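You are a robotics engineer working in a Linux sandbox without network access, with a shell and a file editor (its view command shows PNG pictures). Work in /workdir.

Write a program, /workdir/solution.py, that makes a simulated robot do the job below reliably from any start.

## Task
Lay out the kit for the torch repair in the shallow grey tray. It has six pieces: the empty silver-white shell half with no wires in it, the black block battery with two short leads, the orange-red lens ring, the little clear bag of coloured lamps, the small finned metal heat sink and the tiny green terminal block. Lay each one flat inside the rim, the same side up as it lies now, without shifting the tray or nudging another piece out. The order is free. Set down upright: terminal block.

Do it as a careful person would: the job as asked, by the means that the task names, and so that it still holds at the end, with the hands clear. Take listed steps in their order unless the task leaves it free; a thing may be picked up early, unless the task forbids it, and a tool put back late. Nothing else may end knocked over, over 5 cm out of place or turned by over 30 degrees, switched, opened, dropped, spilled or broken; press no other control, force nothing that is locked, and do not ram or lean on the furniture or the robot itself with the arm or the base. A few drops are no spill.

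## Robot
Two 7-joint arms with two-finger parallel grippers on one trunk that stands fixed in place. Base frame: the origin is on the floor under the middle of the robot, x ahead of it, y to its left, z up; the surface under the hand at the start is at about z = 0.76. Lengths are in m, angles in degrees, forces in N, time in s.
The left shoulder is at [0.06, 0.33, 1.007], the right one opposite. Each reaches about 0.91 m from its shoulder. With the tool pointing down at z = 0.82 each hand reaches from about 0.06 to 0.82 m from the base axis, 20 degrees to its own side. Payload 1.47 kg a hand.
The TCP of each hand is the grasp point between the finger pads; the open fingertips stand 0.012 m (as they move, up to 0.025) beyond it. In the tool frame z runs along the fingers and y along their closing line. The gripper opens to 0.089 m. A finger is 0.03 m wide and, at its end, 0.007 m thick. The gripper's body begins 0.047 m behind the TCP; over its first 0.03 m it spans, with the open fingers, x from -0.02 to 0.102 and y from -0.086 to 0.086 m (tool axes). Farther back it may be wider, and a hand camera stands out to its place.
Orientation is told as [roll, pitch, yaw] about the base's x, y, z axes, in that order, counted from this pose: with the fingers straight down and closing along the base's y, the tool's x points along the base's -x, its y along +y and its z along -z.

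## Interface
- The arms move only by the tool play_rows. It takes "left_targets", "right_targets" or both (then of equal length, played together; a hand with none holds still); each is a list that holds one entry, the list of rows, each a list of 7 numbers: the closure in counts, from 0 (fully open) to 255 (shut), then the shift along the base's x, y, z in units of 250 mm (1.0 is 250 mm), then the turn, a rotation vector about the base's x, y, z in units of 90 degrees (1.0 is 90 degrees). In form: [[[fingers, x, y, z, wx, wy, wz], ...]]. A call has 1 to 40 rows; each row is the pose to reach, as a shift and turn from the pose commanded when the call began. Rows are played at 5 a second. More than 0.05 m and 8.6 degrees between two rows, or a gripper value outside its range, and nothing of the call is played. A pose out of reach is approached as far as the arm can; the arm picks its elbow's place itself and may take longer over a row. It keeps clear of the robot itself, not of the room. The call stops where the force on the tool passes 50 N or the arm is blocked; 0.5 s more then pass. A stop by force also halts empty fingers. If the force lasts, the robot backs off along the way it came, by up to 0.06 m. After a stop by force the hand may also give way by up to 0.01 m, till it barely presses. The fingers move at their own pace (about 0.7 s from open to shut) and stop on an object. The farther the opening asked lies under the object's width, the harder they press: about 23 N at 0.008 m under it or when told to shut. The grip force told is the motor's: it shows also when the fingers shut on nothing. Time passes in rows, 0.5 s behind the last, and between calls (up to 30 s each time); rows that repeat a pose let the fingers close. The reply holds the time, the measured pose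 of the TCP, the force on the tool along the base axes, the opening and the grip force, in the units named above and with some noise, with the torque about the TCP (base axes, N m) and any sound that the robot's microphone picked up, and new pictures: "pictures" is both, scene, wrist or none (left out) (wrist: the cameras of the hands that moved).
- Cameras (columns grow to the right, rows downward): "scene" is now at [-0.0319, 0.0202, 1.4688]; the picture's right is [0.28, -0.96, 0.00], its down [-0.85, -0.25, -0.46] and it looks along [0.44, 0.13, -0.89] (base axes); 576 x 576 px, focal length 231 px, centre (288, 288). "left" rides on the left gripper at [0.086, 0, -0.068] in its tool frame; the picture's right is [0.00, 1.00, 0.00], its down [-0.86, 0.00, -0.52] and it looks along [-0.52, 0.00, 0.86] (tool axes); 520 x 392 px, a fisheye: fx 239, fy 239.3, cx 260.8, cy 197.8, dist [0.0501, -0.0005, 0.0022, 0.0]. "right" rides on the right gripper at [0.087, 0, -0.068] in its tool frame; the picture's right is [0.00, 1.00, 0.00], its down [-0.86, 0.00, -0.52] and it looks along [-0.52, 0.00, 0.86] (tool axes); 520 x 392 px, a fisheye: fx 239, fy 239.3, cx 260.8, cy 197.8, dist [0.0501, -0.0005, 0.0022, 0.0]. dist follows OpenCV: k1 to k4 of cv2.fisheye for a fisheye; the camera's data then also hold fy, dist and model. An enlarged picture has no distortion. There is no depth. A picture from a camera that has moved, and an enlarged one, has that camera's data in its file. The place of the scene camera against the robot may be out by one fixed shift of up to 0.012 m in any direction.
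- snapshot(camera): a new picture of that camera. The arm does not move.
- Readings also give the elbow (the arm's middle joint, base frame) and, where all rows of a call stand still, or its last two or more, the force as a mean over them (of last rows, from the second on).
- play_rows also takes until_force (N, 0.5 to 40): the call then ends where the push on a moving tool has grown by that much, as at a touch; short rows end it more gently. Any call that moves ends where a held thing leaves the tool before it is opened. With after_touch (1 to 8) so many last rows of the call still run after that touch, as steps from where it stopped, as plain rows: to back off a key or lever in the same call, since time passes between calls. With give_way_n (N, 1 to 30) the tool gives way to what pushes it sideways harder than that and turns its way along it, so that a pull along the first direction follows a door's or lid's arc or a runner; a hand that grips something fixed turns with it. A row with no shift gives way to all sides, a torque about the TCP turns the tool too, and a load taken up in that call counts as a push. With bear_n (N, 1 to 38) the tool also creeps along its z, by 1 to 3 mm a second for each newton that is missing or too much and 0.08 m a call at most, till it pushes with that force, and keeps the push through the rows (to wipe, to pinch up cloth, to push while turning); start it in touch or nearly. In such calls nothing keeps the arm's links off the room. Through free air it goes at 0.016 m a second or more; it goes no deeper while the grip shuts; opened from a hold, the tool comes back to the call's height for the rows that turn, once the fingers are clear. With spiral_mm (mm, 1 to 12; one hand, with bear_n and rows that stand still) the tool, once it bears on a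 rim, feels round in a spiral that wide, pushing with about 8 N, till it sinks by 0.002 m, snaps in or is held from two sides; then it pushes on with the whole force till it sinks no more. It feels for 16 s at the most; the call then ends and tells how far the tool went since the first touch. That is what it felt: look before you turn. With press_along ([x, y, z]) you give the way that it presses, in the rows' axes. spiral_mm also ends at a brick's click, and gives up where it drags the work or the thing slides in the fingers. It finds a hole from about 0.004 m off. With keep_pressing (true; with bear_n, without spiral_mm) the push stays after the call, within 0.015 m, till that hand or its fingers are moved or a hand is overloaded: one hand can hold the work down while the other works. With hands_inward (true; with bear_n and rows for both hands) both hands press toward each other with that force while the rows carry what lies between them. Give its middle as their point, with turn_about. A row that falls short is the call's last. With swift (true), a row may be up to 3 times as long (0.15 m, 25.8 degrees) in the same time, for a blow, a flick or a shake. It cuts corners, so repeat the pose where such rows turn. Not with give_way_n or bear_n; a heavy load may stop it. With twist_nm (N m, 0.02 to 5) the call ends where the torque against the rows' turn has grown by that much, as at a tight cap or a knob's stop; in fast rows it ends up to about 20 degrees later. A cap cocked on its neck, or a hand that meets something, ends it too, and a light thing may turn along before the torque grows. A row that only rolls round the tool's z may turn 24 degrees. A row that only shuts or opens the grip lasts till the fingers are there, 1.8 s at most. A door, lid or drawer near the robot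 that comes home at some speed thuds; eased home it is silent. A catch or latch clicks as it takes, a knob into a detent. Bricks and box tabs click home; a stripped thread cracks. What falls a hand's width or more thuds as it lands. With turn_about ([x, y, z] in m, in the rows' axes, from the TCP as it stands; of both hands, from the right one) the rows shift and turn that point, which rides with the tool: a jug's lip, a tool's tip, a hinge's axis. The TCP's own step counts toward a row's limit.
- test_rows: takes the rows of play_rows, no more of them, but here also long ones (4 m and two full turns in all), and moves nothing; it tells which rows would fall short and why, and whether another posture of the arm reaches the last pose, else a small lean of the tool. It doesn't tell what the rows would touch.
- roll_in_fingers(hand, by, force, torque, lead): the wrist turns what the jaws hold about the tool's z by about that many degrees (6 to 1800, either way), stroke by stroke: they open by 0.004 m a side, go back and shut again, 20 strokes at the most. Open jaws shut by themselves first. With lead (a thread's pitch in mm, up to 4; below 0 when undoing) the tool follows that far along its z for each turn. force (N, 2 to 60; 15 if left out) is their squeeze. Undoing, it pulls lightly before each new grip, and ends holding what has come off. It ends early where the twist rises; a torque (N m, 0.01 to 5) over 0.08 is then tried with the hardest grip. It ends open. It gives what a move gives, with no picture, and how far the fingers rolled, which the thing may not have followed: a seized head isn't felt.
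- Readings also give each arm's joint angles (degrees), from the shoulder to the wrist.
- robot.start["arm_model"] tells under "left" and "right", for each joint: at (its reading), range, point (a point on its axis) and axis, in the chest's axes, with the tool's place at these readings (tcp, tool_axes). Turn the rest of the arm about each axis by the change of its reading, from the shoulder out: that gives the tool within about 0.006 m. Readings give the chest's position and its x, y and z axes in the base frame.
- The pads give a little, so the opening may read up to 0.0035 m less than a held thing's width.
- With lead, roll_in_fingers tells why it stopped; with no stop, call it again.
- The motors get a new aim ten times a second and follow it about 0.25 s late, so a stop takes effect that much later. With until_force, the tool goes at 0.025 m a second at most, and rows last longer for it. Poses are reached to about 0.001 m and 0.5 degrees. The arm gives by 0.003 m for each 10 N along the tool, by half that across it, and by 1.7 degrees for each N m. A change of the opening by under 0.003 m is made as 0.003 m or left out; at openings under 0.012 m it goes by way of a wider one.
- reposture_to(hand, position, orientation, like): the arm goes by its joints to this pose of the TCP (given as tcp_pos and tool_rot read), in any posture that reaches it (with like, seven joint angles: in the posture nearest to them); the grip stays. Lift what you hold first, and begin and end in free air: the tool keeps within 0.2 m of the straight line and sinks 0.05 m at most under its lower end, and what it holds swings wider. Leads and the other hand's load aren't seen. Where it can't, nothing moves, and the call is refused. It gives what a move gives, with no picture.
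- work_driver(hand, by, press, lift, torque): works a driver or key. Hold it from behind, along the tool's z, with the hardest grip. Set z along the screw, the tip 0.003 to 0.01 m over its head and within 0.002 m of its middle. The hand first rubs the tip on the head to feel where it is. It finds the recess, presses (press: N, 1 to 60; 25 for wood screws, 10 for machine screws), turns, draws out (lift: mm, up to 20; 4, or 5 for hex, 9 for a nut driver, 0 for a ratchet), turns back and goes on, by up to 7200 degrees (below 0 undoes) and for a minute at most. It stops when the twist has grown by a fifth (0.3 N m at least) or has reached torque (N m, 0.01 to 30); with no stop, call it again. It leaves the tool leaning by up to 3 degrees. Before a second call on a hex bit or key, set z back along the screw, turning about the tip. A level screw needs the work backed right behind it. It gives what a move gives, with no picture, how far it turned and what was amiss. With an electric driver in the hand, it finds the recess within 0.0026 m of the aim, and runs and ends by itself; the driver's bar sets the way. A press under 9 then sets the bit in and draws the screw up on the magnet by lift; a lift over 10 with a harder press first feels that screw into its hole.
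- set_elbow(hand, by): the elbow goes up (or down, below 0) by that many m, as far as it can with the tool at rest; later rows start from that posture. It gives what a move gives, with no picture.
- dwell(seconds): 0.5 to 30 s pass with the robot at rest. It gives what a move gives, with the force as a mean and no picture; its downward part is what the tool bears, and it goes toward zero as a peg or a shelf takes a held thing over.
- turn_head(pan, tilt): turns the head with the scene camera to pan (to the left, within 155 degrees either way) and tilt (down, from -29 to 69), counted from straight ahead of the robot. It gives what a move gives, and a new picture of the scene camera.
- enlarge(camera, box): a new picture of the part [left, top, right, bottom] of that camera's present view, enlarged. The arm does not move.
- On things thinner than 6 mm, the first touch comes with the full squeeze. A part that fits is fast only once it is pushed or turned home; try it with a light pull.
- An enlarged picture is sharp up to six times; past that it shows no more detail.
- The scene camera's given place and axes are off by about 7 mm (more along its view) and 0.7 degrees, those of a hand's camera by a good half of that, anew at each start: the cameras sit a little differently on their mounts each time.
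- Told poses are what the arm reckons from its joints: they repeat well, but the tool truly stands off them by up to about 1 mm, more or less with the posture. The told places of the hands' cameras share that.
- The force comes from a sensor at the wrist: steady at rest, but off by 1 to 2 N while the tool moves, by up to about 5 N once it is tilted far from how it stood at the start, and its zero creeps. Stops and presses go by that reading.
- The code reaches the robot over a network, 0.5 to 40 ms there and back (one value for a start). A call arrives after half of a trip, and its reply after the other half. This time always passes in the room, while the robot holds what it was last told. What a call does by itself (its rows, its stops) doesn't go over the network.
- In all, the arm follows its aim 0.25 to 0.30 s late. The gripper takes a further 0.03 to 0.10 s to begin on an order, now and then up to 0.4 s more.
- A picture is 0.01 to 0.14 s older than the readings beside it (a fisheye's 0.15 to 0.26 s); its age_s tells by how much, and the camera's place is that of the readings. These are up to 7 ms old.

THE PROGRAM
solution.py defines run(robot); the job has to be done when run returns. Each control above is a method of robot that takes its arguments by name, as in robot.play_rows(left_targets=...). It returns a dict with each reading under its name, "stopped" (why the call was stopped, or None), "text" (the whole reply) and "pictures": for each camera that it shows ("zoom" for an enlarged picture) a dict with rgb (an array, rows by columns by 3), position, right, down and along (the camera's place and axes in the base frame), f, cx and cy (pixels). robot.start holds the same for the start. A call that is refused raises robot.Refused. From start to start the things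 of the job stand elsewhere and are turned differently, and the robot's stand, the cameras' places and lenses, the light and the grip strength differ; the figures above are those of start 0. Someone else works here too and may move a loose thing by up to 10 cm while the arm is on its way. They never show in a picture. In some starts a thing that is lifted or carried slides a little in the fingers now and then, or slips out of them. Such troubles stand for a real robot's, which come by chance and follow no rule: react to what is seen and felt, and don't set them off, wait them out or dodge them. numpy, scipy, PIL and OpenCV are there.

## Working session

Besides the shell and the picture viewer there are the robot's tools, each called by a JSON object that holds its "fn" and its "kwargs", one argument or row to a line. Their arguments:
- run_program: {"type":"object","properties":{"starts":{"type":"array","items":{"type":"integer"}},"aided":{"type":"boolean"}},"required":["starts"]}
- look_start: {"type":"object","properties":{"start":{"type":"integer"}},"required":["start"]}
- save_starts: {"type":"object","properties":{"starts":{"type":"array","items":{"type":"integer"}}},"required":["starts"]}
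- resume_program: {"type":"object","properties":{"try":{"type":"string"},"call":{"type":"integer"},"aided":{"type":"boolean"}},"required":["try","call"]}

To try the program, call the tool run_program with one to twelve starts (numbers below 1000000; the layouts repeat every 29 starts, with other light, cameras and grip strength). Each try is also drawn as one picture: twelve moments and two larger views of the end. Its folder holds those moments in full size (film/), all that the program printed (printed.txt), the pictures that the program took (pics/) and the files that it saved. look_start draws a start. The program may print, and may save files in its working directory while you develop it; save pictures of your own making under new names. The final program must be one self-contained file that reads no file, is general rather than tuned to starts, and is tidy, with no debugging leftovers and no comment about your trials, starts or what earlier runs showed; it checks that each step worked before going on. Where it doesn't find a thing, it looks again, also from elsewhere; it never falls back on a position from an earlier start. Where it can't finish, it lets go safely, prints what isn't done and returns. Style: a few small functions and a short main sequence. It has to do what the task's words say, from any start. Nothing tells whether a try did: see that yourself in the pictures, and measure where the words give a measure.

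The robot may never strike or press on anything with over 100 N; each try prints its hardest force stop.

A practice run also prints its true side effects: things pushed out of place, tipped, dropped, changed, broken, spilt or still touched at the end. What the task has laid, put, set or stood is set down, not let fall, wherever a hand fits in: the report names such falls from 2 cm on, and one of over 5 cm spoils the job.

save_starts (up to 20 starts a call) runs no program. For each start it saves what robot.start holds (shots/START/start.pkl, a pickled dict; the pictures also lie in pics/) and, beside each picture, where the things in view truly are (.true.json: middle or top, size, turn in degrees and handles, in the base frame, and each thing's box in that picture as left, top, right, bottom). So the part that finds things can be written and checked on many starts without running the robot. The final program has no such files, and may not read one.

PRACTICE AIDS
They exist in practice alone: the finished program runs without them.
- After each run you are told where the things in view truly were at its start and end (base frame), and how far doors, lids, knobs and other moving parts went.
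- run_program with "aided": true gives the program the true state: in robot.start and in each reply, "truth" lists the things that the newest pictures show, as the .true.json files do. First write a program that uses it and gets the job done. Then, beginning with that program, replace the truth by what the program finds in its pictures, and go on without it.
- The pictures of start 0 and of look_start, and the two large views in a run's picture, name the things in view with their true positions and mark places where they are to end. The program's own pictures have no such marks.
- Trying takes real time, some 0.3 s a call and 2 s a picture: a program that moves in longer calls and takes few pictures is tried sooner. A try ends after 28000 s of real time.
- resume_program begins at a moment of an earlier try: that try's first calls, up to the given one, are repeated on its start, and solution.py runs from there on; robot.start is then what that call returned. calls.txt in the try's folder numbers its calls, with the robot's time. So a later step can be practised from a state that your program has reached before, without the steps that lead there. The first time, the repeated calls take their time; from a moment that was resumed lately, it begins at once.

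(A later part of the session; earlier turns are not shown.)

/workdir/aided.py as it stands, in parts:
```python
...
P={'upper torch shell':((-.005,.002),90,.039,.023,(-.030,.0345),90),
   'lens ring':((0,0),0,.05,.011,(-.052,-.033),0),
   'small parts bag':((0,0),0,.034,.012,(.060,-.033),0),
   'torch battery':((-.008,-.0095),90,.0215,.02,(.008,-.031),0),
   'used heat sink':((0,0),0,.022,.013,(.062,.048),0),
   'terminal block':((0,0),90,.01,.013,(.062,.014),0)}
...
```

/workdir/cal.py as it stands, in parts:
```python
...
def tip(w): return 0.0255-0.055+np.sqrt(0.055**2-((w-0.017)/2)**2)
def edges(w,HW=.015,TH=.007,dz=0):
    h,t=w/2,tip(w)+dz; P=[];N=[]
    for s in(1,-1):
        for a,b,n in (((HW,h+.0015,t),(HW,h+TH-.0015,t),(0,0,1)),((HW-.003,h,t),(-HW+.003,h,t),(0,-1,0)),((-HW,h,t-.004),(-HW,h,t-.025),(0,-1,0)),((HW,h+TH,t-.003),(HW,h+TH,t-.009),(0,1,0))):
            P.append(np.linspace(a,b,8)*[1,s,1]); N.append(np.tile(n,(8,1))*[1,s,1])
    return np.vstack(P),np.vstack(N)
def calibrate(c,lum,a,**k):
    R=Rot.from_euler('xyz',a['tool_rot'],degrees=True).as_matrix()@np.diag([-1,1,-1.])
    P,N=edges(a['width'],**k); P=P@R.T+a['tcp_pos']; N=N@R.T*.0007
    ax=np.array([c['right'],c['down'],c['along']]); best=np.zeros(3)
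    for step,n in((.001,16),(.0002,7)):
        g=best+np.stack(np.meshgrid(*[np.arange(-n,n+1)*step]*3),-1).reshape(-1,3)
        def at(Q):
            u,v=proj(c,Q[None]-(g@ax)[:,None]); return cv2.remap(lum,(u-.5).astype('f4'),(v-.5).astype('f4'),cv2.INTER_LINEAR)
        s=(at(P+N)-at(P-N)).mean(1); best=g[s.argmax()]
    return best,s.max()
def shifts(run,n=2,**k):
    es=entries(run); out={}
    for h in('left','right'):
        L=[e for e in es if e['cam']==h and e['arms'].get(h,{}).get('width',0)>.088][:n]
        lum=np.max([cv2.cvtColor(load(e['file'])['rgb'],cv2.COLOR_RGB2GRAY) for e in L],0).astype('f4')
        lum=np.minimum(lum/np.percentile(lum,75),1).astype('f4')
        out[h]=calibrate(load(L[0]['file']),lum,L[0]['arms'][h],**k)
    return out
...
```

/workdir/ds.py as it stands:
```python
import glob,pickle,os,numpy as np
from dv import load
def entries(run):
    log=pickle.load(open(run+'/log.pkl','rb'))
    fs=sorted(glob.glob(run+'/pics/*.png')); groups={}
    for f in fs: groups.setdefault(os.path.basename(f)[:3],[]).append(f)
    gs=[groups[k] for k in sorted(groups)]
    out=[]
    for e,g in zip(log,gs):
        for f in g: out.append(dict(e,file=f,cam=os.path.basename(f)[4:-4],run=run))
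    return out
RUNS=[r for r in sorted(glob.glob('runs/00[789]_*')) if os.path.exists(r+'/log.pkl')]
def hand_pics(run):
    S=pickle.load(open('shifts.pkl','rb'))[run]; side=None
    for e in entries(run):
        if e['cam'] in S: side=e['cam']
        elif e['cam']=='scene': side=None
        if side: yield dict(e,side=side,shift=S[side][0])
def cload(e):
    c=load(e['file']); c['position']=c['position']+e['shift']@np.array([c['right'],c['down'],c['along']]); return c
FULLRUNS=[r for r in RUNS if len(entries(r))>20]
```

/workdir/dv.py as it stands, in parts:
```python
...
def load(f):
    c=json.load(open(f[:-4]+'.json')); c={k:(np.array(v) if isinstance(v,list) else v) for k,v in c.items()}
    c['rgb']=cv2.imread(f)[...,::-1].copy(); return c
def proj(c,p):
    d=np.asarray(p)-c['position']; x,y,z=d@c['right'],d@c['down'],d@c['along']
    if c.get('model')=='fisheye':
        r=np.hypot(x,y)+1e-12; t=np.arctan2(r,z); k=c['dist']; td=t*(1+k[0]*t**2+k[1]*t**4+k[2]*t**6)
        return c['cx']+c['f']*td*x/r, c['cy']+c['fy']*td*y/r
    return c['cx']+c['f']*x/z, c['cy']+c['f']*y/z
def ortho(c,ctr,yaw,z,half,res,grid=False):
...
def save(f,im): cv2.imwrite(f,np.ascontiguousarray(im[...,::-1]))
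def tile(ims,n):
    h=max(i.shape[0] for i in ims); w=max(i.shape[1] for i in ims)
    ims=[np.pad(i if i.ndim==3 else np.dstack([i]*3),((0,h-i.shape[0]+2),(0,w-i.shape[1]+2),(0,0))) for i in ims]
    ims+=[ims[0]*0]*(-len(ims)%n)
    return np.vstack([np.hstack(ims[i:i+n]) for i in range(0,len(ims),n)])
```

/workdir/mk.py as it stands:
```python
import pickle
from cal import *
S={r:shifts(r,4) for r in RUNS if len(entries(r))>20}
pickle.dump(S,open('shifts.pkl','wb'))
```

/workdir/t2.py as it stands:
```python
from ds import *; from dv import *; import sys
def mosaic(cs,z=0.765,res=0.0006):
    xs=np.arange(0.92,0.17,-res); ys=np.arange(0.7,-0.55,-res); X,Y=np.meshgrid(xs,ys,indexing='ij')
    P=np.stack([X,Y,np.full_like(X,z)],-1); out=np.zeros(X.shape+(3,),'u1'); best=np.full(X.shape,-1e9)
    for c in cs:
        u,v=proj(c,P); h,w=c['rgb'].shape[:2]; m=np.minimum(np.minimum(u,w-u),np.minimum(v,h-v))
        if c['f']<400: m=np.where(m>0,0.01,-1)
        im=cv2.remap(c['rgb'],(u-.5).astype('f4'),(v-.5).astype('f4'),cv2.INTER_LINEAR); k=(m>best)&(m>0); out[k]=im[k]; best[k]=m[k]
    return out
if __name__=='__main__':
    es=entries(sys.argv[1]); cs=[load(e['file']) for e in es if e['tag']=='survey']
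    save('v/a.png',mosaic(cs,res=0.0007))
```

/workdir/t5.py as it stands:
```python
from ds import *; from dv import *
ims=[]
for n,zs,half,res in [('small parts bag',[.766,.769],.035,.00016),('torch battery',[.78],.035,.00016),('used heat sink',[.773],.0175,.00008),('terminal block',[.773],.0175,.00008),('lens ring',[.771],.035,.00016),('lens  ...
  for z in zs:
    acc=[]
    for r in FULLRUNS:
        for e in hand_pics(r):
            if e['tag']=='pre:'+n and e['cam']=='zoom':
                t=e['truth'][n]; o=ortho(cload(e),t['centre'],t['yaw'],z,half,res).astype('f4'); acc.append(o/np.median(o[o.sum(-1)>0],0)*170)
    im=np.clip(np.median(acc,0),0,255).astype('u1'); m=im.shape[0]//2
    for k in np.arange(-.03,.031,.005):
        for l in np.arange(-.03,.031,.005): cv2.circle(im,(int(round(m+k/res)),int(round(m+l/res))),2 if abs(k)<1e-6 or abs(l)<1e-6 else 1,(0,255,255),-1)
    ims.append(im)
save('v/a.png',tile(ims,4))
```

View /workdir/v/a.png

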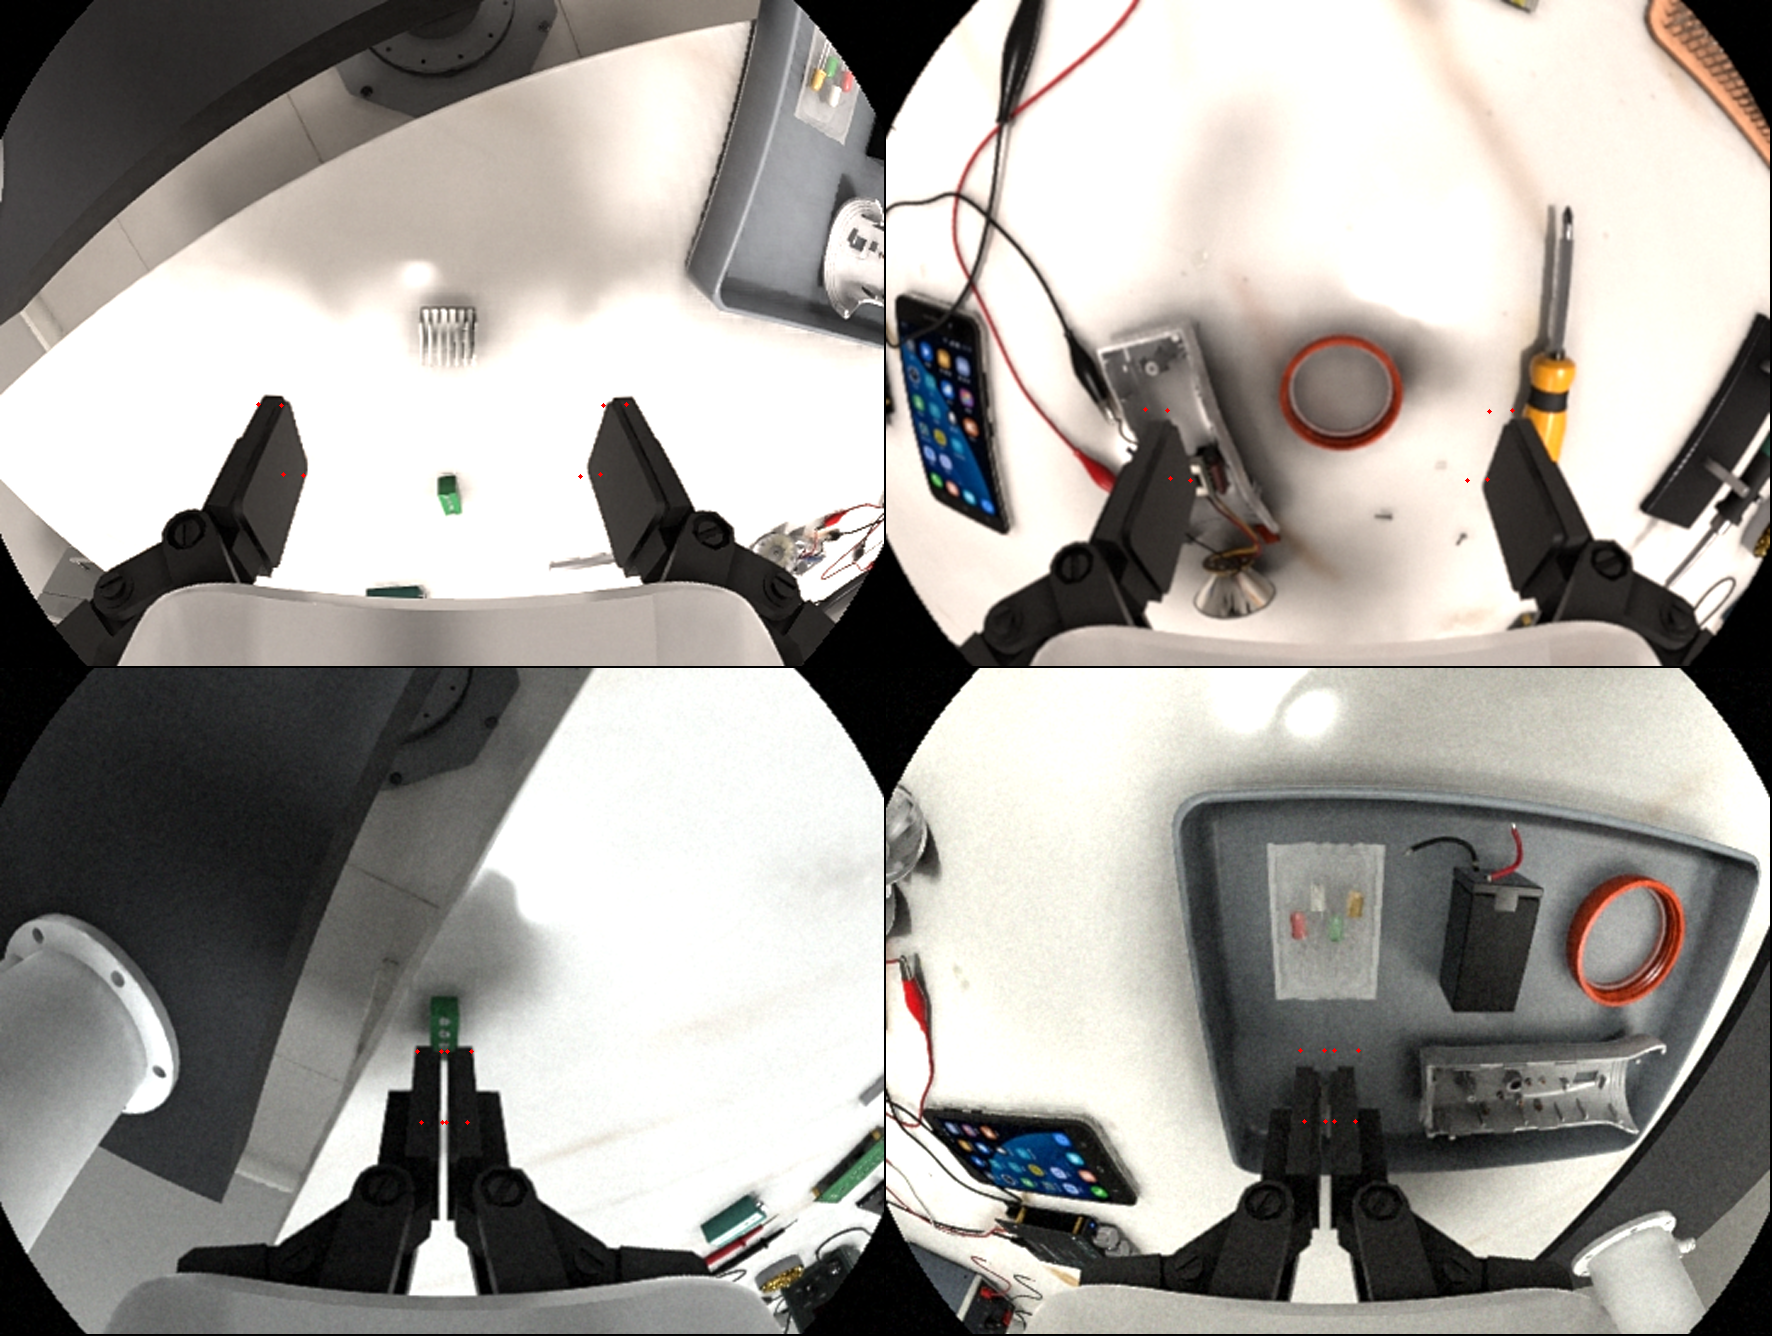

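```bash
cd /workdir && sed -i 's/for step,n in((.001,16),(.0002,7)):/for step,n in((.001,13),(.0002,7)):/; s/\*3),-1).reshape(-1,3)/*3),-1).reshape(-1,3)*[1,1,1.5]/' cal.py && python mk.py && python t5.py && echo ok
```

```text
ok
```

View /workdir/v/a.png

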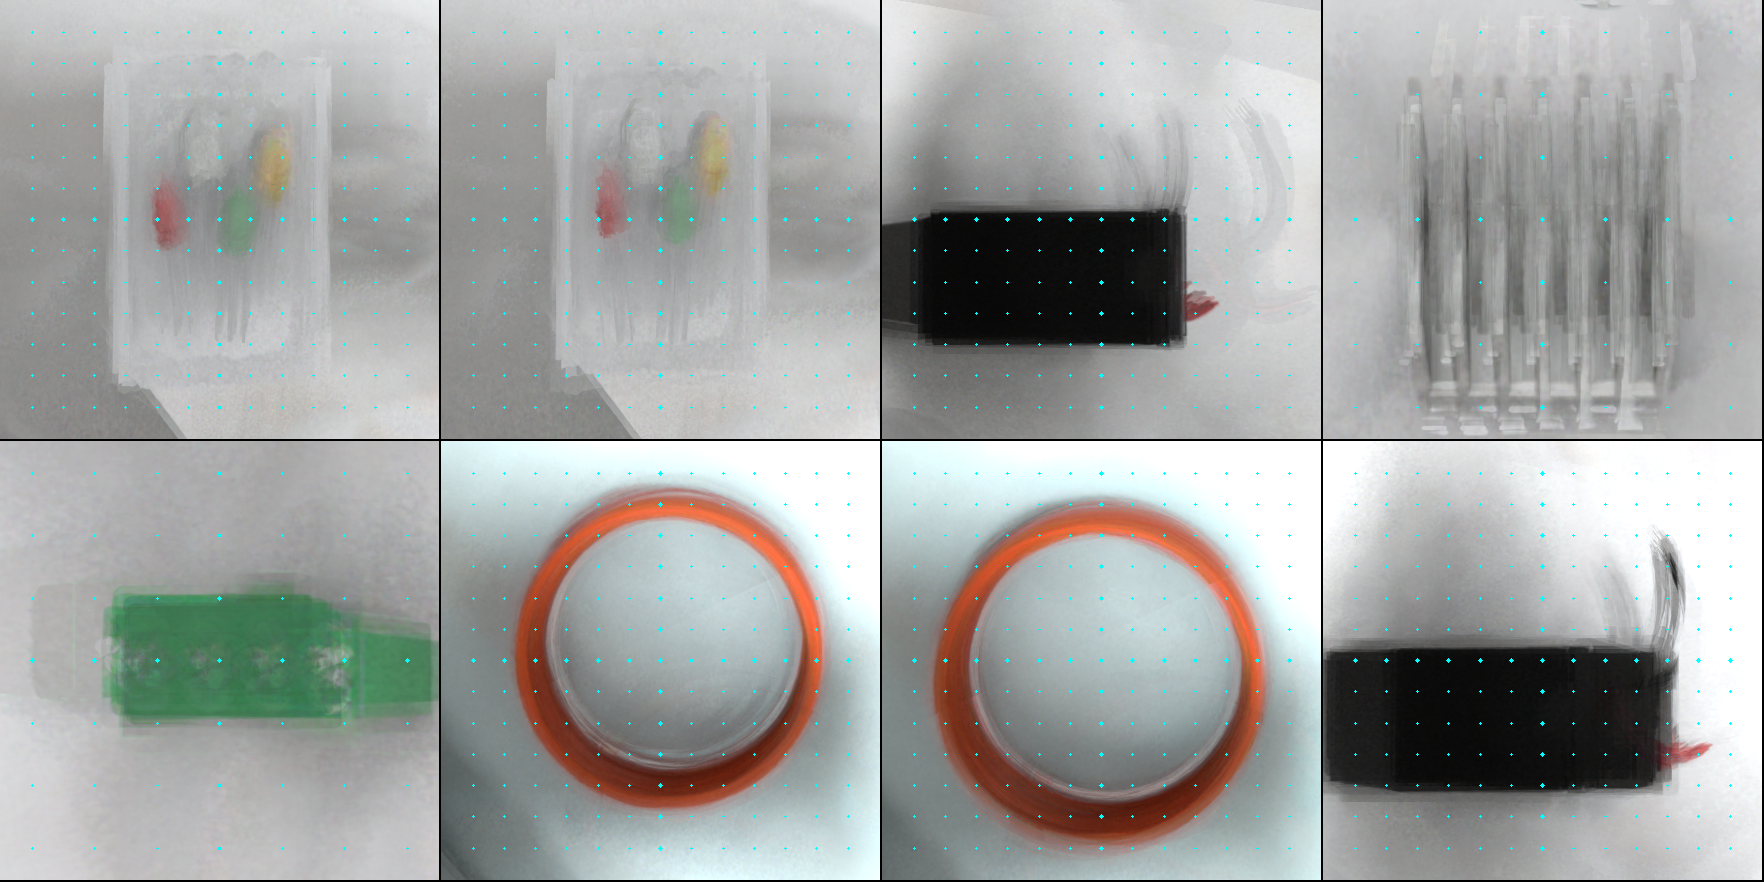

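```bash
cd /workdir && cat > t6.py <<'E'
from ds import *; from dv import *
def grid(im,res,st):
    m=im.shape[0]//2
    for k in np.arange(-.12,.121,st):
        for l in np.arange(-.12,.121,st): cv2.circle(im,(int(round(m+k/res)),int(round(m+l/res))),2 if abs(k)<1e-6 or abs(l)<1e-6 else 1,(0,255,255),-1)
    return im
ims=[]
n='upper torch shell'
for r in ['runs/009_start1','runs/009_start5','runs/009_start8','runs/009_start14']:
    for e in hand_pics(r):
        if e['tag']=='pre:'+n and e['cam']=='zoom':
            t=e['truth'][n]; o=ortho(cload(e),t['centre'],t['yaw'],.783,.07,.00016); o=np.clip(o*1.5,0,255).astype('u1'); ims.append(grid(o,.00016,.01)[220:-220]); break
from t2 import *
for r in ['runs/009_start1','runs/009_start8']:
    es=entries(r); t=es[5]['truth'][n]; cs=[load(e['file']) for e in es if e['tag']=='survey' and e['cam']=='zoom']
    c=min(cs,key=lambda c:np.hypot(*(np.array(proj(c,t['centre']))-288)))
    ims.append(grid(np.clip(ortho(c,t['centre'],t['yaw'],.783,.07,.00016)*1.5,0,255).astype('u1'),.00016,.01)[220:-220])
save('v/a.png',tile(ims,2))
E
python t6.py && echo ok
```

```text
ok
```

View /workdir/v/a.png

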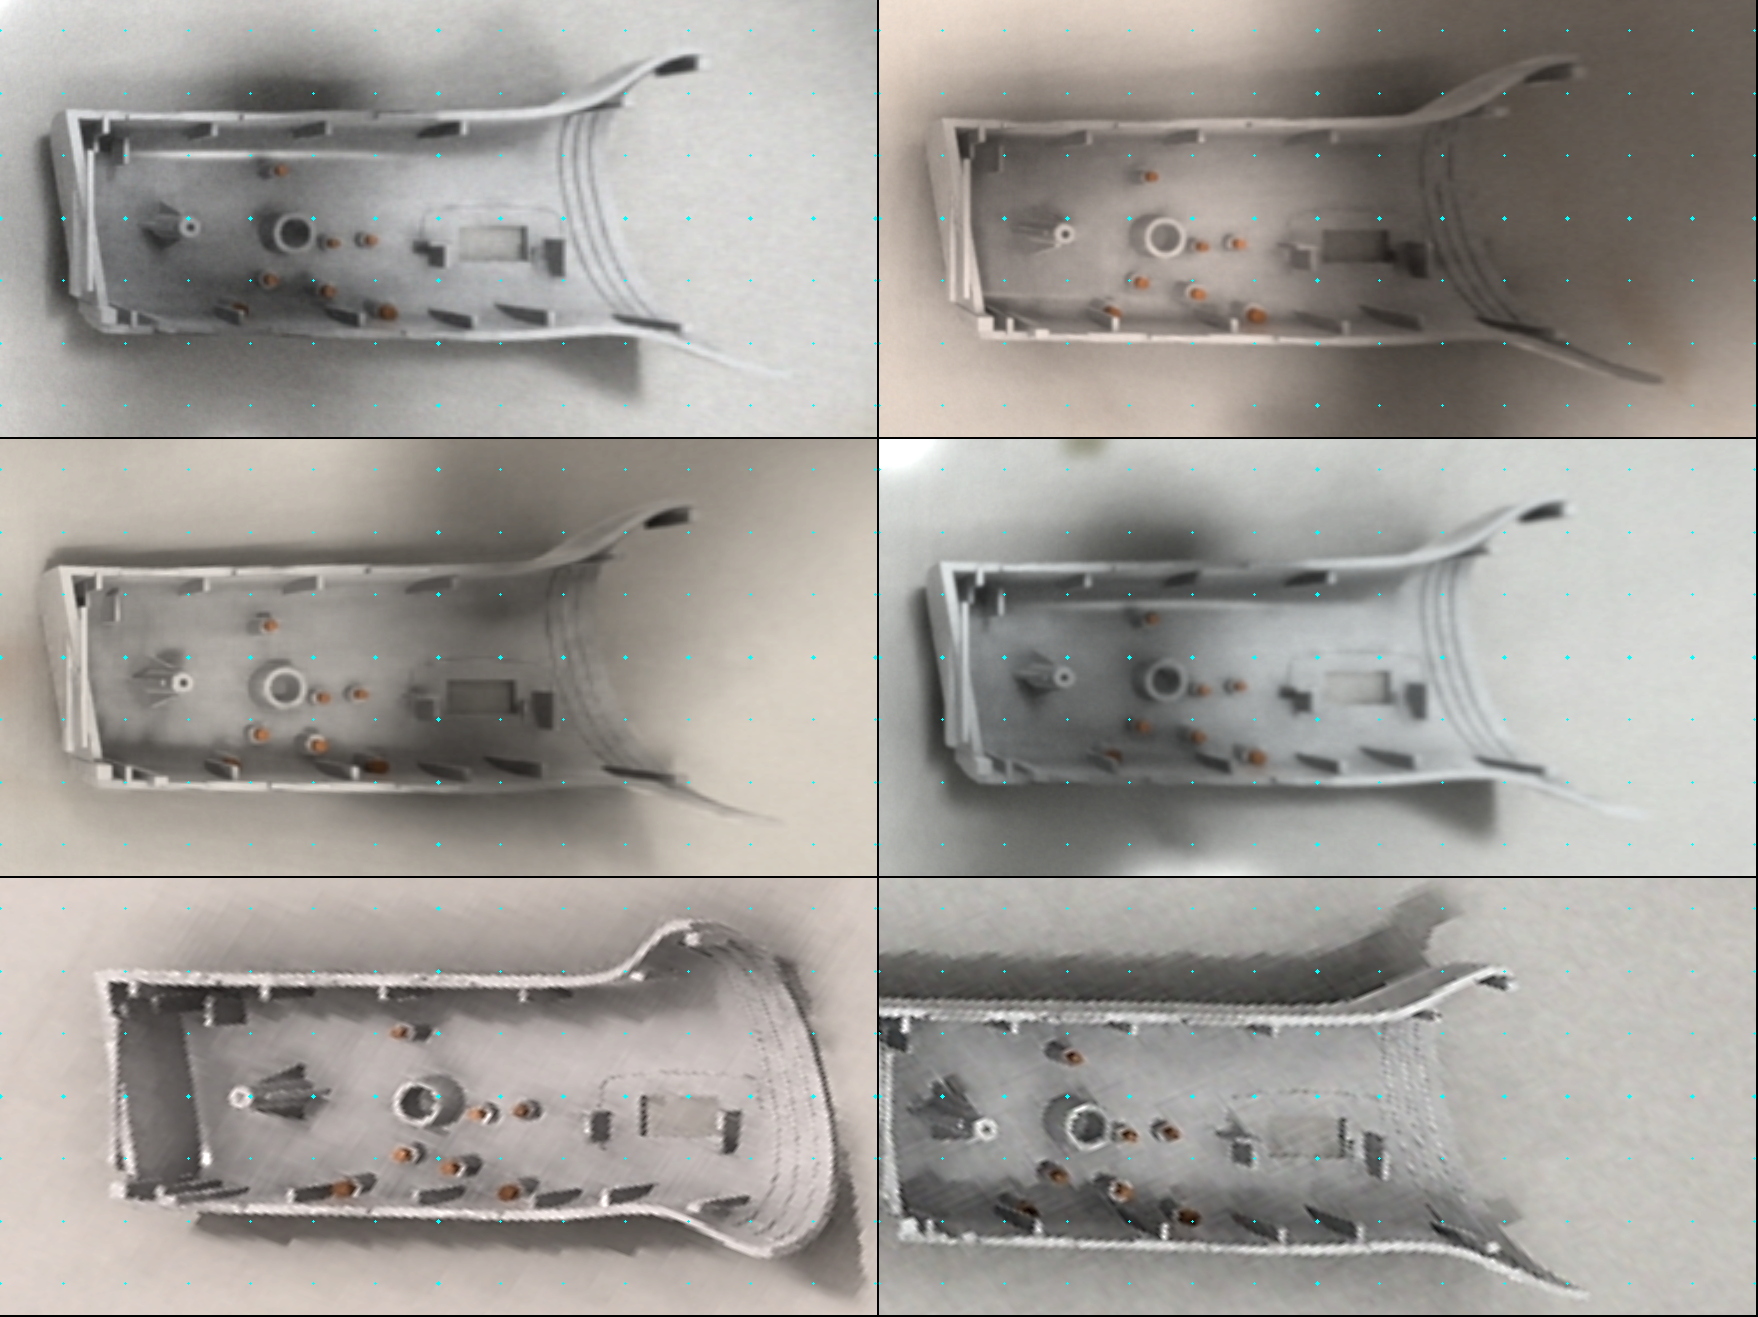

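```bash
cd /workdir && cat > t7.py <<'E'
from ds import *; from dv import *
ims=[]
n='parts tray'
for r,tag,cam in [('runs/009_start1','held:upper torch shell',0),('runs/009_start5','held:lens ring',0),('runs/009_start8','held:used heat sink',0),('runs/009_start14','held:torch battery',0),('runs/009_start12','tray',1),('runs/009_start11','tray',1)]:
    for e in hand_pics(r):
        if e['tag']==tag and (e['cam']=='zoom')==cam:
            t=e['truth'][n]; o=ortho(cload(e),t['centre'],t['yaw'],.785,.12,.0004); o=np.clip(o*1.5,0,255).astype('u1')
            for x in np.linspace(-.1,.1,11):
                for y in(-.075,.075): cv2.circle(o,(int(round(300+x/.0004)),int(round(300+y/.0004))),1,(255,0,0),-1)
            for y in np.linspace(-.075,.075,11):
                for x in(-.1,.1): cv2.circle(o,(int(round(300+x/.0004)),int(round(300+y/.0004))),1,(255,0,0),-1)
            ims.append(o[60:-60]); break
save('v/a.png',tile(ims,3))
E
python t7.py && echo ok
```

```text
ok
```

View /workdir/v/a.png

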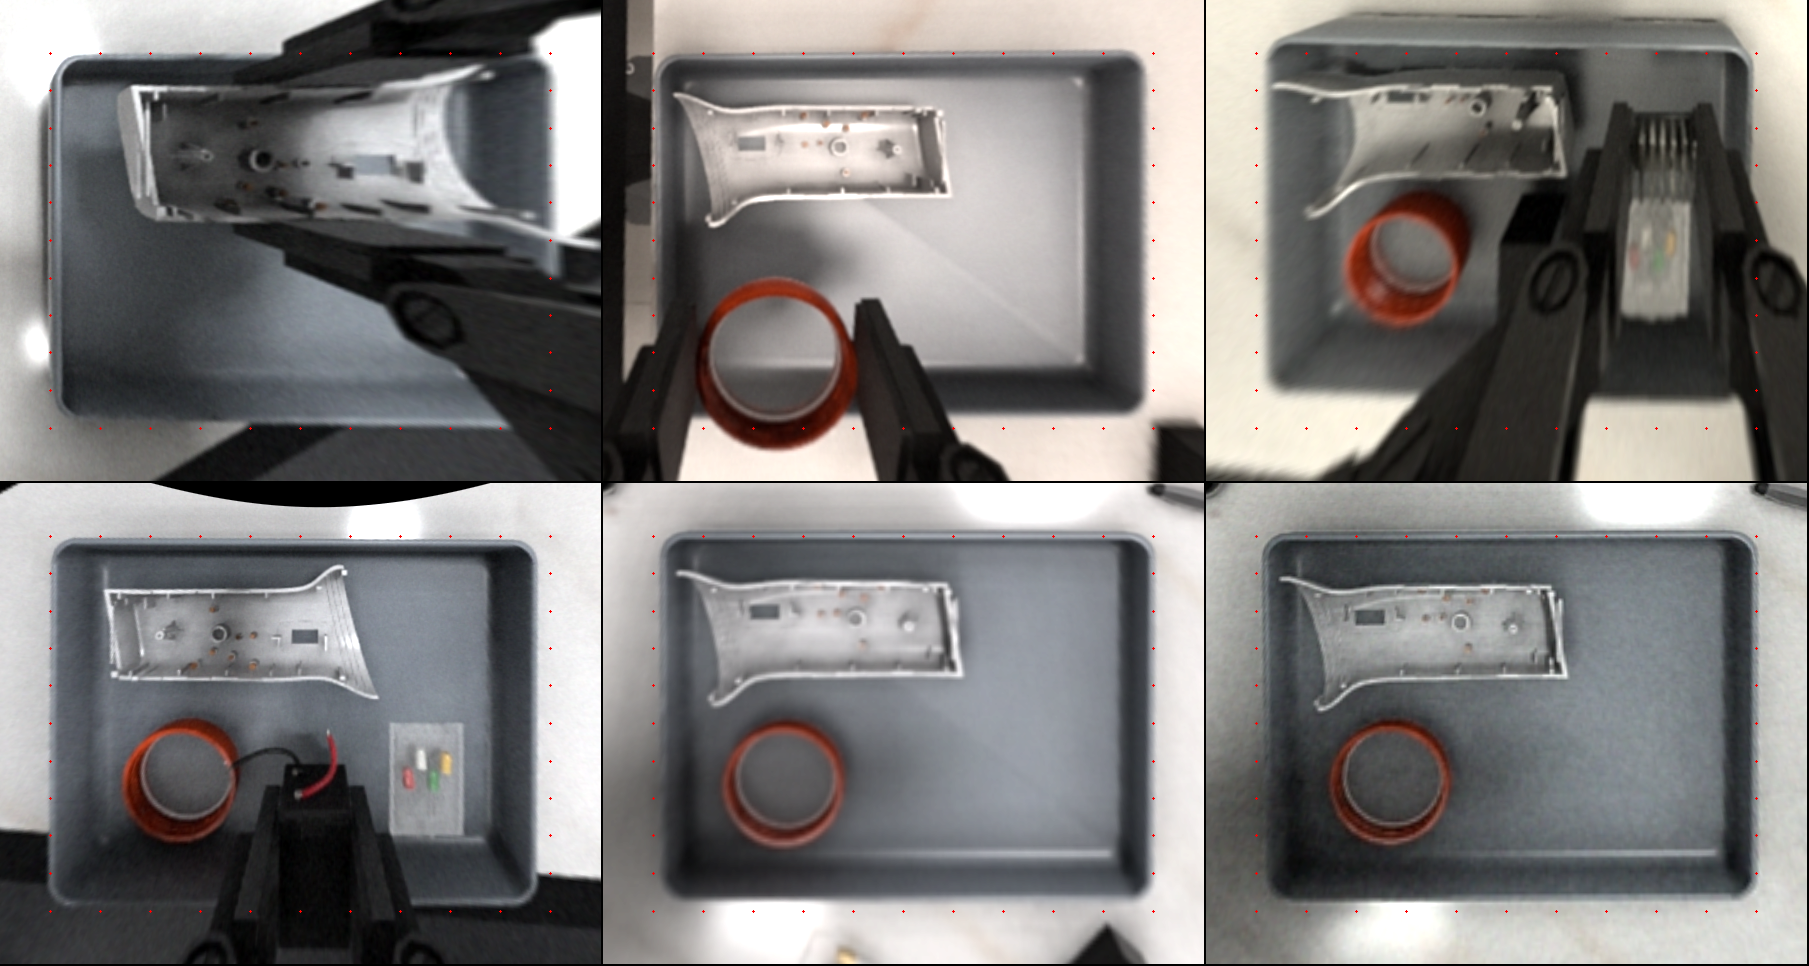

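```bash
cd /workdir && cat > per.py <<'E'
from collections import namedtuple
import cv2
import numpy as np

TABLE = 0.76

def box(x, y, length, width):
    return np.array([x, y]) + np.array([(-1, -1), (1, -1), (1, 1), (-1, 1), (-1, -1)]) * [length / 2, width / 2]

def circle(radius):
    angles = np.linspace(0, 2 * np.pi, 37)
    return radius * np.stack([np.cos(angles), np.sin(angles)], -1)

def spin(points, yaw):
    c, s = np.cos(np.radians(yaw)), np.sin(np.radians(yaw))
    return np.asarray(points) @ np.array([[c, s], [-s, c]])

Thing = namedtuple('Thing', 'name symmetry marks')
SHELL_RIM = [(44, 26), (39, 25), (33, 21.5), (27, 18.5), (20, 17.5), (-56, 17), (-52, -19.5), (35, -19.5), (45, -22.5), (56, -26)]
THINGS = {
 'parts tray': Thing('tray', 180, [('edge', [24], [box(0, 0, 199, 149)])]),
 'upper torch shell': Thing('shell', 360, [('edge', [19], [SHELL_RIM])]),
 'lens ring': Thing('ring', 1, [('red', [0, 5, 11], [circle(25), circle(21.5)])]),
 'small parts bag': Thing('bag', 360, [('red', [6], [box(-8.3, 0.5, 5, 9)]), ('green', [6], [box(3, -0.5, 5, 9)]), ('amber', [6], [box(8.7, 8.5, 5, 9)])]),
 'torch battery': Thing('battery', 180, [('dark', [0, 20], [box(0, 0, 41.5, 21.5)])]),
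 'used heat sink': Thing('sink', 180, [('ridge', [13], [[(x, -10), (x, 10)] for x in np.arange(-3, 4) * 3.43])]),
 'terminal block': Thing('terminal', 180, [('green', [0, 13], [box(0, 0, 20, 10)])]),
}

def project(camera, points):
    d = np.asarray(points) - camera['position']
    x, y, z = d @ camera['right'], d @ camera['down'], d @ camera['along']
    if camera.get('model') == 'fisheye':
        r = np.hypot(x, y) + 1e-9
        angle = np.arctan2(r, z)
        scale = angle * np.polyval([*camera['dist'][::-1], 1], angle ** 2) / r
    else:
        scale = 1 / np.maximum(z, 1e-6)
    return camera['cx'] + camera['f'] * scale * x, camera['cy'] + camera.get('fy', camera['f']) * scale * y

def sample(image, u, v):
    return cv2.remap(image, np.float32(u - 0.5), np.float32(v - 0.5), cv2.INTER_LINEAR, borderMode=cv2.BORDER_REPLICATE)

def plan_view(pictures, xs, ys, z):
    points = np.stack([*np.meshgrid(xs, ys), np.full((len(ys), len(xs)), z)], -1)
    view, inset = np.zeros(points.shape, 'f4'), np.full(points.shape[:2], -np.inf)
    for picture in pictures:
        u, v = project(picture, points)
        rows, columns = picture['rgb'].shape[:2]
        margin = np.minimum(np.minimum(u, columns - u), np.minimum(v, rows - v))
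        better = margin > inset
        view[better], inset[better] = sample(picture['rgb'], u, v)[better], margin[better]
    seen = inset > 2
    return view, seen

def cue(kind, view, seen, grain, P={}):
    blur = lambda im, mm: cv2.GaussianBlur(im, (0, 0), mm / grain)
    grey = view.mean(-1)
    if not seen.any(): return np.zeros(grey.shape + ((2,) if kind == 'edge' else (3,) if kind == 'ridge' else ()), 'f4')
    low, high = np.percentile(grey[seen], [55, 90])
    white = view[seen & (grey >= low) & (grey <= high)].mean(0)
    view = view / white
    grey = view.mean(-1)
    if kind == 'edge':
        dy, dx = np.gradient(blur(np.log(grey + 0.15), 0.4), grain)
        field = np.dstack([dx * dx - dy * dy, 2 * dx * dy]) * seen[..., None]
        return blur(field / (dx * dx + dy * dy + P.get('e',0.05) ** 2)[..., None], 0.7).astype('f4')
    if kind == 'ridge':
        g = np.log(grey + 0.15); d = blur(g, 0.4) - blur(g, 1.2)
        return (d / np.sqrt(blur(d * d, 2.5) + P.get('r',0.03) ** 2) * seen).astype('f4')
    if kind == 'dark':
        return (np.clip((0.45 - view.max(-1)) / 0.2, 0, 1) * seen).astype('f4')
    r, g, b = np.moveaxis(view / (view.max(-1, keepdims=True) + 0.1), -1, 0)
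    tint = {'red': (r - np.maximum(g, b)) / 0.3, 'green': (g - np.maximum(r, b)) / 0.2, 'amber': (np.minimum(r, g) - b) / 0.25}[kind]
    return (np.clip(tint, 0, 1) * seen).astype('f4')

def stencil(kind, outlines, yaw, grain, half):
    lines = [np.round((spin(o, yaw) / grain + half) * 16).astype('i4') for o in outlines]
    blank = np.zeros((2 * half + 1,) * 2, 'u1')
    if kind == 'edge':
        field = np.zeros(blank.shape + (2,), 'f4')
        for line in lines:
            for a, b in zip(line, line[1:]):
                twice = 2 * np.arctan2(*(b - a)[::-1])
                cv2.line(field, a.tolist(), b.tolist(), (-np.cos(twice), -np.sin(twice)), shift=4)
        return field / np.linalg.norm(field, axis=-1).sum()
    if kind == 'ridge':
        ink = cv2.polylines(blank, lines, False, 255, 1, cv2.LINE_AA, 4).astype('f4')
        ink = cv2.GaussianBlur(ink, (0, 0), 0.5 / grain) - cv2.GaussianBlur(ink, (0, 0), 1.2 / grain)
        return ink / np.abs(ink).sum()
    inside = cv2.fillPoly(blank, lines, 1, shift=4)
    away = cv2.distanceTransform(1 - inside, cv2.DIST_L2, 3) * grain
    around = (away > 0) & (away < 3.5)
    return (inside / inside.sum() - around / around.sum()).astype('f4')

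def locate(pictures, thing, low, high, grain, ground=TABLE, count=1, yaws=None, P={}):
    radius = max(np.linalg.norm(o, axis=1).max() for _, _, outlines in thing.marks for o in map(np.array, outlines))
    half = int((radius + 4) / grain) + 1
    xs, ys = [np.arange(a - half * grain / 1000, b + half * grain / 1000, grain / 1000) for a, b in zip(low, high)]
    layers = [np.min([cue(kind, *plan_view(pictures, xs, ys, ground + h / 1000), grain, P) for h in heights], 0)
              for kind, heights, _ in thing.marks]
    best, turned = -np.inf, 0
    for yaw in np.arange(0, thing.symmetry, np.clip(np.degrees(2.5 * grain / radius), 1, 8 * grain)) if yaws is None else yaws:
        fits = [cv2.matchTemplate(layer, stencil(kind, outlines, yaw, grain, half), cv2.TM_CCORR)
                for layer, (kind, _, outlines) in zip(layers, thing.marks)]
        score = np.prod(np.maximum(fits, 0.02), 0) ** (1 / len(fits))
        turned, best = np.where(score > best, yaw, turned), np.maximum(score, best)
    found = []
    for _ in range(count):
        row, column = np.unravel_index(best.argmax(), best.shape)
        found.append((float(best[row, column]), xs[column + half], ys[row + half], turned[row, column]))
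        cv2.circle(best, (int(column), int(row)), int(max(radius, 20) / grain), -1, -1)
    return found
E
cat > ev_hand.py <<'E'
import sys,time
from ds import *; from per import *
def true_pose(e,n):
    t=e['truth'][n]; c=np.array(t['centre'][:2])
    if n=='torch battery': c=c+spin([-.008,-.0095],t['yaw'])
    return c,t['yaw'],t['foot_top_z'][0]
def wrap(a,p): return (a+p/2)%p-p/2
if __name__=='__main__':
  for n in THINGS:
    if sys.argv[2:] and not any(a in n for a in sys.argv[2:]): continue
    if n=='parts tray': continue
    res=[];t0=time.time()
    for r in FULLRUNS:
        for e in hand_pics(r):
            if e['tag']==sys.argv[1]+':'+n and e['cam']=='zoom':
                c,yaw,z=true_pose(e,n); cam=cload(e); a=e['arms'][e['side']]
                if np.linalg.norm(c-a['tcp_pos'][:2])>.03: continue
                f=locate([cam],THINGS[n],c-.03,c+.03,.5,ground=z,count=2)
                d=spin(np.array(f[0][1:3])-c,-a['tool_rot'][2])*1000
                res.append([f[0][0],f[1][0],*d,wrap(f[0][3]-yaw,THINGS[n].symmetry)])
    res=np.array(res); np.set_printoptions(precision=2,suppress=True,linewidth=200)
    print(n,len(res),'%.1fs'%((time.time()-t0)/len(res)),'\n  mean',res.mean(0),'std',res.std(0),'\n  min',res.min(0),'max',res.max(0))
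E
python ev_hand.py pre
```

```text
upper torch shell 18 2.6s 
  mean [ 0.62 -1.   -0.61 -0.32  0.62] std [0.07 0.   2.25 1.12 0.55] 
  min [ 0.43 -1.   -4.6  -1.77 -0.56] max [ 0.69 -1.    2.42  1.93  1.52]
lens ring 18 0.0s 
  mean [ 0.6   0.03 -1.12  0.93  0.  ] std [0.06 0.01 0.8  1.08 0.  ] 
  min [ 0.54  0.02 -2.52 -1.32  0.  ] max [0.75 0.05 0.34 3.11 0.  ]
small parts bag 17 0.1s 
  mean [ 0.59  0.06 -0.64 -0.01 -2.41] std [0.08 0.   1.38 0.85 1.65] 
  min [ 0.47  0.06 -3.16 -1.15 -6.  ] max [0.73 0.07 2.04 1.96 1.  ]
torch battery 18 0.1s 
  mean [ 0.85  0.27 -1.03 -0.03  0.08] std [0.04 0.02 1.07 1.2  0.99] 
  min [ 0.77  0.25 -3.03 -1.7  -1.74] max [0.92 0.36 0.7  3.34 1.55]
used heat sink 16 0.0s 
  mean [ 0.58  0.21 -3.85  0.56  1.44] std [0.11 0.04 2.91 0.83 3.43] 
  min [ 0.43  0.15 -9.59 -1.08 -4.  ] max [0.76 0.32 1.54 2.3  7.  ]
terminal block 16 0.0s 
  mean [ 0.67  0.02 -1.31  0.74  0.94] std [0.02 0.   1.18 1.13 1.39] 
  min [ 0.65  0.02 -3.57 -1.24 -1.  ] max [0.7  0.02 1.79 2.69 4.  ]
```

```bash
cd /workdir && cat > t8.py <<'E'
from ds import *; from per import *; from ev_hand import true_pose,wrap
import cal,pickle
np.set_printoptions(precision=2,suppress=True,linewidth=200)
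def edges(w,g=0,dz=0,TH=.007,HW=.015):
    return E0(w+g,TH=TH,HW=HW,dz=dz+cal.tip(w)-cal.tip(w+g))
E0=cal.edges; cal.edges=edges
RR=FULLRUNS[::1]
H={r:list(hand_pics(r)) for r in RR}
for k in [dict(),dict(g=.001),dict(g=.001,dz=.001),dict(dz=.001),dict(g=.002),dict(TH=.0075,g=.001)]:
    res={}; sh=[];sc=[]
    for r in RR:
        S=cal.shifts(r,3,**k); sh+= [S[h][0] for h in S]; sc+=[S[h][1] for h in S]
        for e in H[r]:
            tag,_,n=e['tag'].partition(':')
            if e['cam']=='zoom' and tag in('pre','near') and n in('torch battery','terminal block','lens ring'):
                e['shift']=S[e['side']][0]; c,yaw,z=true_pose(e,n); a=e['arms'][e['side']]
                if np.linalg.norm(c-a['tcp_pos'][:2])>.03: continue
                f=locate([cload(e)],THINGS[n],c-.007,c+.007,.4,ground=z,yaws=[yaw])
                res.setdefault(tag+e['side'],[]).append(spin(np.array(f[0][1:3])-c,-a['tool_rot'][2])*1000)
    print(k,np.mean(sh,0)*1000,'%.3f'%np.mean(sc),*[f'{t} {len(v)} {np.mean(v,0)} {np.std(v,0)}' for t,v in sorted(res.items())])
E
python t8.py
```

```text
{} [-0.04 -0.88  1.59] 0.576 nearleft 6 [-2.14  0.53] [0.74 0.85] nearright 19 [-1.59  0.8 ] [0.67 1.03] preleft 19 [-1.04  0.72] [0.92 1.02] preright 33 [-1.23  0.46] [1.17 1.28]
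{'g': 0.001} [-0.05 -1.12  0.41] 0.569 nearleft 6 [-2.08  0.55] [0.7  0.89] nearright 19 [-1.52  0.8 ] [0.61 1.02] preleft 19 [-1.07  0.67] [0.86 1.02] preright 33 [-1.37  0.5 ] [1.15 1.29]
{'g': 0.001, 'dz': 0.001} [-0.05 -1.66  1.29] 0.569 nearleft 6 [-2.89  0.45] [0.86 0.86] nearright 19 [-2.49  0.8 ] [0.61 1.04] preleft 19 [-1.92  0.62] [0.88 1.02] preright 33 [-2.13  0.49] [1.14 1.3 ]
{'dz': 0.001} [-0.05 -1.44  2.46] 0.576 nearleft 6 [-2.88  0.6 ] [0.83 0.81] nearright 19 [-2.66  0.82] [0.71 1.01] preleft 19 [-1.88  0.67] [0.82 1.01] preright 33 [-2.01  0.49] [1.2  1.28]
{'g': 0.002} [-0.05 -1.38 -0.78] 0.554 nearleft 6 [-1.87  0.56] [0.83 0.82] nearright 19 [-1.6   0.82] [0.52 1.04] preleft 19 [-1.06  0.66] [0.86 1.03] preright 33 [-1.66  0.53] [1.12 1.26]
{'TH': 0.0075, 'g': 0.001} [-0.08 -1.33  0.03] 0.584 nearleft 6 [-2.2  0.5] [0.82 0.86] nearright 19 [-1.65  0.74] [0.65 1.05] preleft 19 [-1.23  0.64] [0.9  0.97] preright 33 [-1.62  0.44] [1.14 1.31]
```

```bash
cd /workdir && sed -i 's/def edges(w,HW=.015,TH=.007,dz=0):/def edges(w,HW=.015,TH=.007,dz=-.0015):/' cal.py && python mk.py && cat > t9.py <<'E'
from ds import *; from per import *; from ev_hand import true_pose,wrap
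np.set_printoptions(precision=2,suppress=True,linewidth=200)
# tray: height and size
data=[]
for r in FULLRUNS:
    for e in hand_pics(r):
        if (e['tag']=='tray' and e['cam']=='zoom') or (e['tag'].startswith('held') and e['cam']!='zoom'):
            t=e['truth']['parts tray']
            if np.linalg.norm(np.array(t['centre'][:2])-e['arms'][e['side']]['tcp_pos'][:2])<.12: data.append((e,cload(e)))
print(len(data))
for h,L,W in [(24,199,149),(22,199,149),(24,198,148),(24,197,147),(22,198,148),(20,199,149),(25,197,147)]:
    res={}
    for e,cam in data[::2]:
        t=e['truth']['parts tray']; c=np.array(t['centre'][:2])
        f=locate([cam],Thing('t',180,[('edge',[h],[box(0,0,L,W)])]),c-.015,c+.015,.7,yaws=t['yaw']+np.arange(-2,3))[0]
        res.setdefault(e['tag'][:4],[]).append([f[0],*spin(np.array(f[1:3])-c,-e['arms'][e['side']]['tool_rot'][2])*1000,f[3]-t['yaw']])
    print(h,L,W,*[f'{t} {np.mean(v,0)} {np.std(v,0)} {np.abs(v).max(0)[1:]}' for t,v in res.items()])
E
python t9.py
```

```text
112
24 199 149 held [ 0.52  0.83 -0.11  0.15] [0.09 3.75 1.94 0.65] [13.71  5.31  2.  ] tray [0.69 0.21 0.78 0.  ] [0.03 3.32 0.64 0.5 ] [5.94 1.61 1.  ]
22 199 149 held [ 0.58  2.23 -0.08  0.1 ] [0.08 1.62 1.56 0.68] [5.31 4.03 2.  ] tray [0.75 2.03 1.35 0.12] [0.04 2.13 1.08 0.6 ] [5.86 2.4  1.  ]
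24 198 148 held [ 0.55  0.69 -0.06  0.12] [0.09 3.36 1.68 0.63] [13.79  3.83  1.  ] tray [0.73 0.29 1.18 0.  ] [0.04 3.01 1.   0.5 ] [5.17 2.41 1.  ]
24 197 147 held [ 0.57  1.12 -0.08  0.06] [0.09 3.25 1.73 0.56] [13.01  3.88  2.  ] tray [0.76 1.21 1.42 0.12] [0.03 1.92 1.04 0.6 ] [5.17 2.4  1.  ]
22 198 148 held [0.57 2.15 0.03 0.08] [0.08 1.61 1.66 0.7 ] [6.01 3.97 2.  ] tray [0.77 1.98 1.44 0.  ] [0.02 1.96 0.95 0.71] [5.86 2.51 1.  ]
20 199 149 held [ 0.52  3.35 -0.3   0.15] [0.07 2.08 3.81 0.68] [ 9.47 11.13  2.  ] tray [0.79 2.49 1.38 0.  ] [0.01 2.11 0.84 0.71] [6.56 2.49 1.  ]
25 197 147 held [ 0.53 -0.39 -0.09  0.08] [0.09 3.38 2.07 0.67] [13.01  5.7   2.  ] tray [0.74 0.59 0.98 0.38] [0.04 2.56 0.76 0.7 ] [5.17 1.86 1.  ]
```

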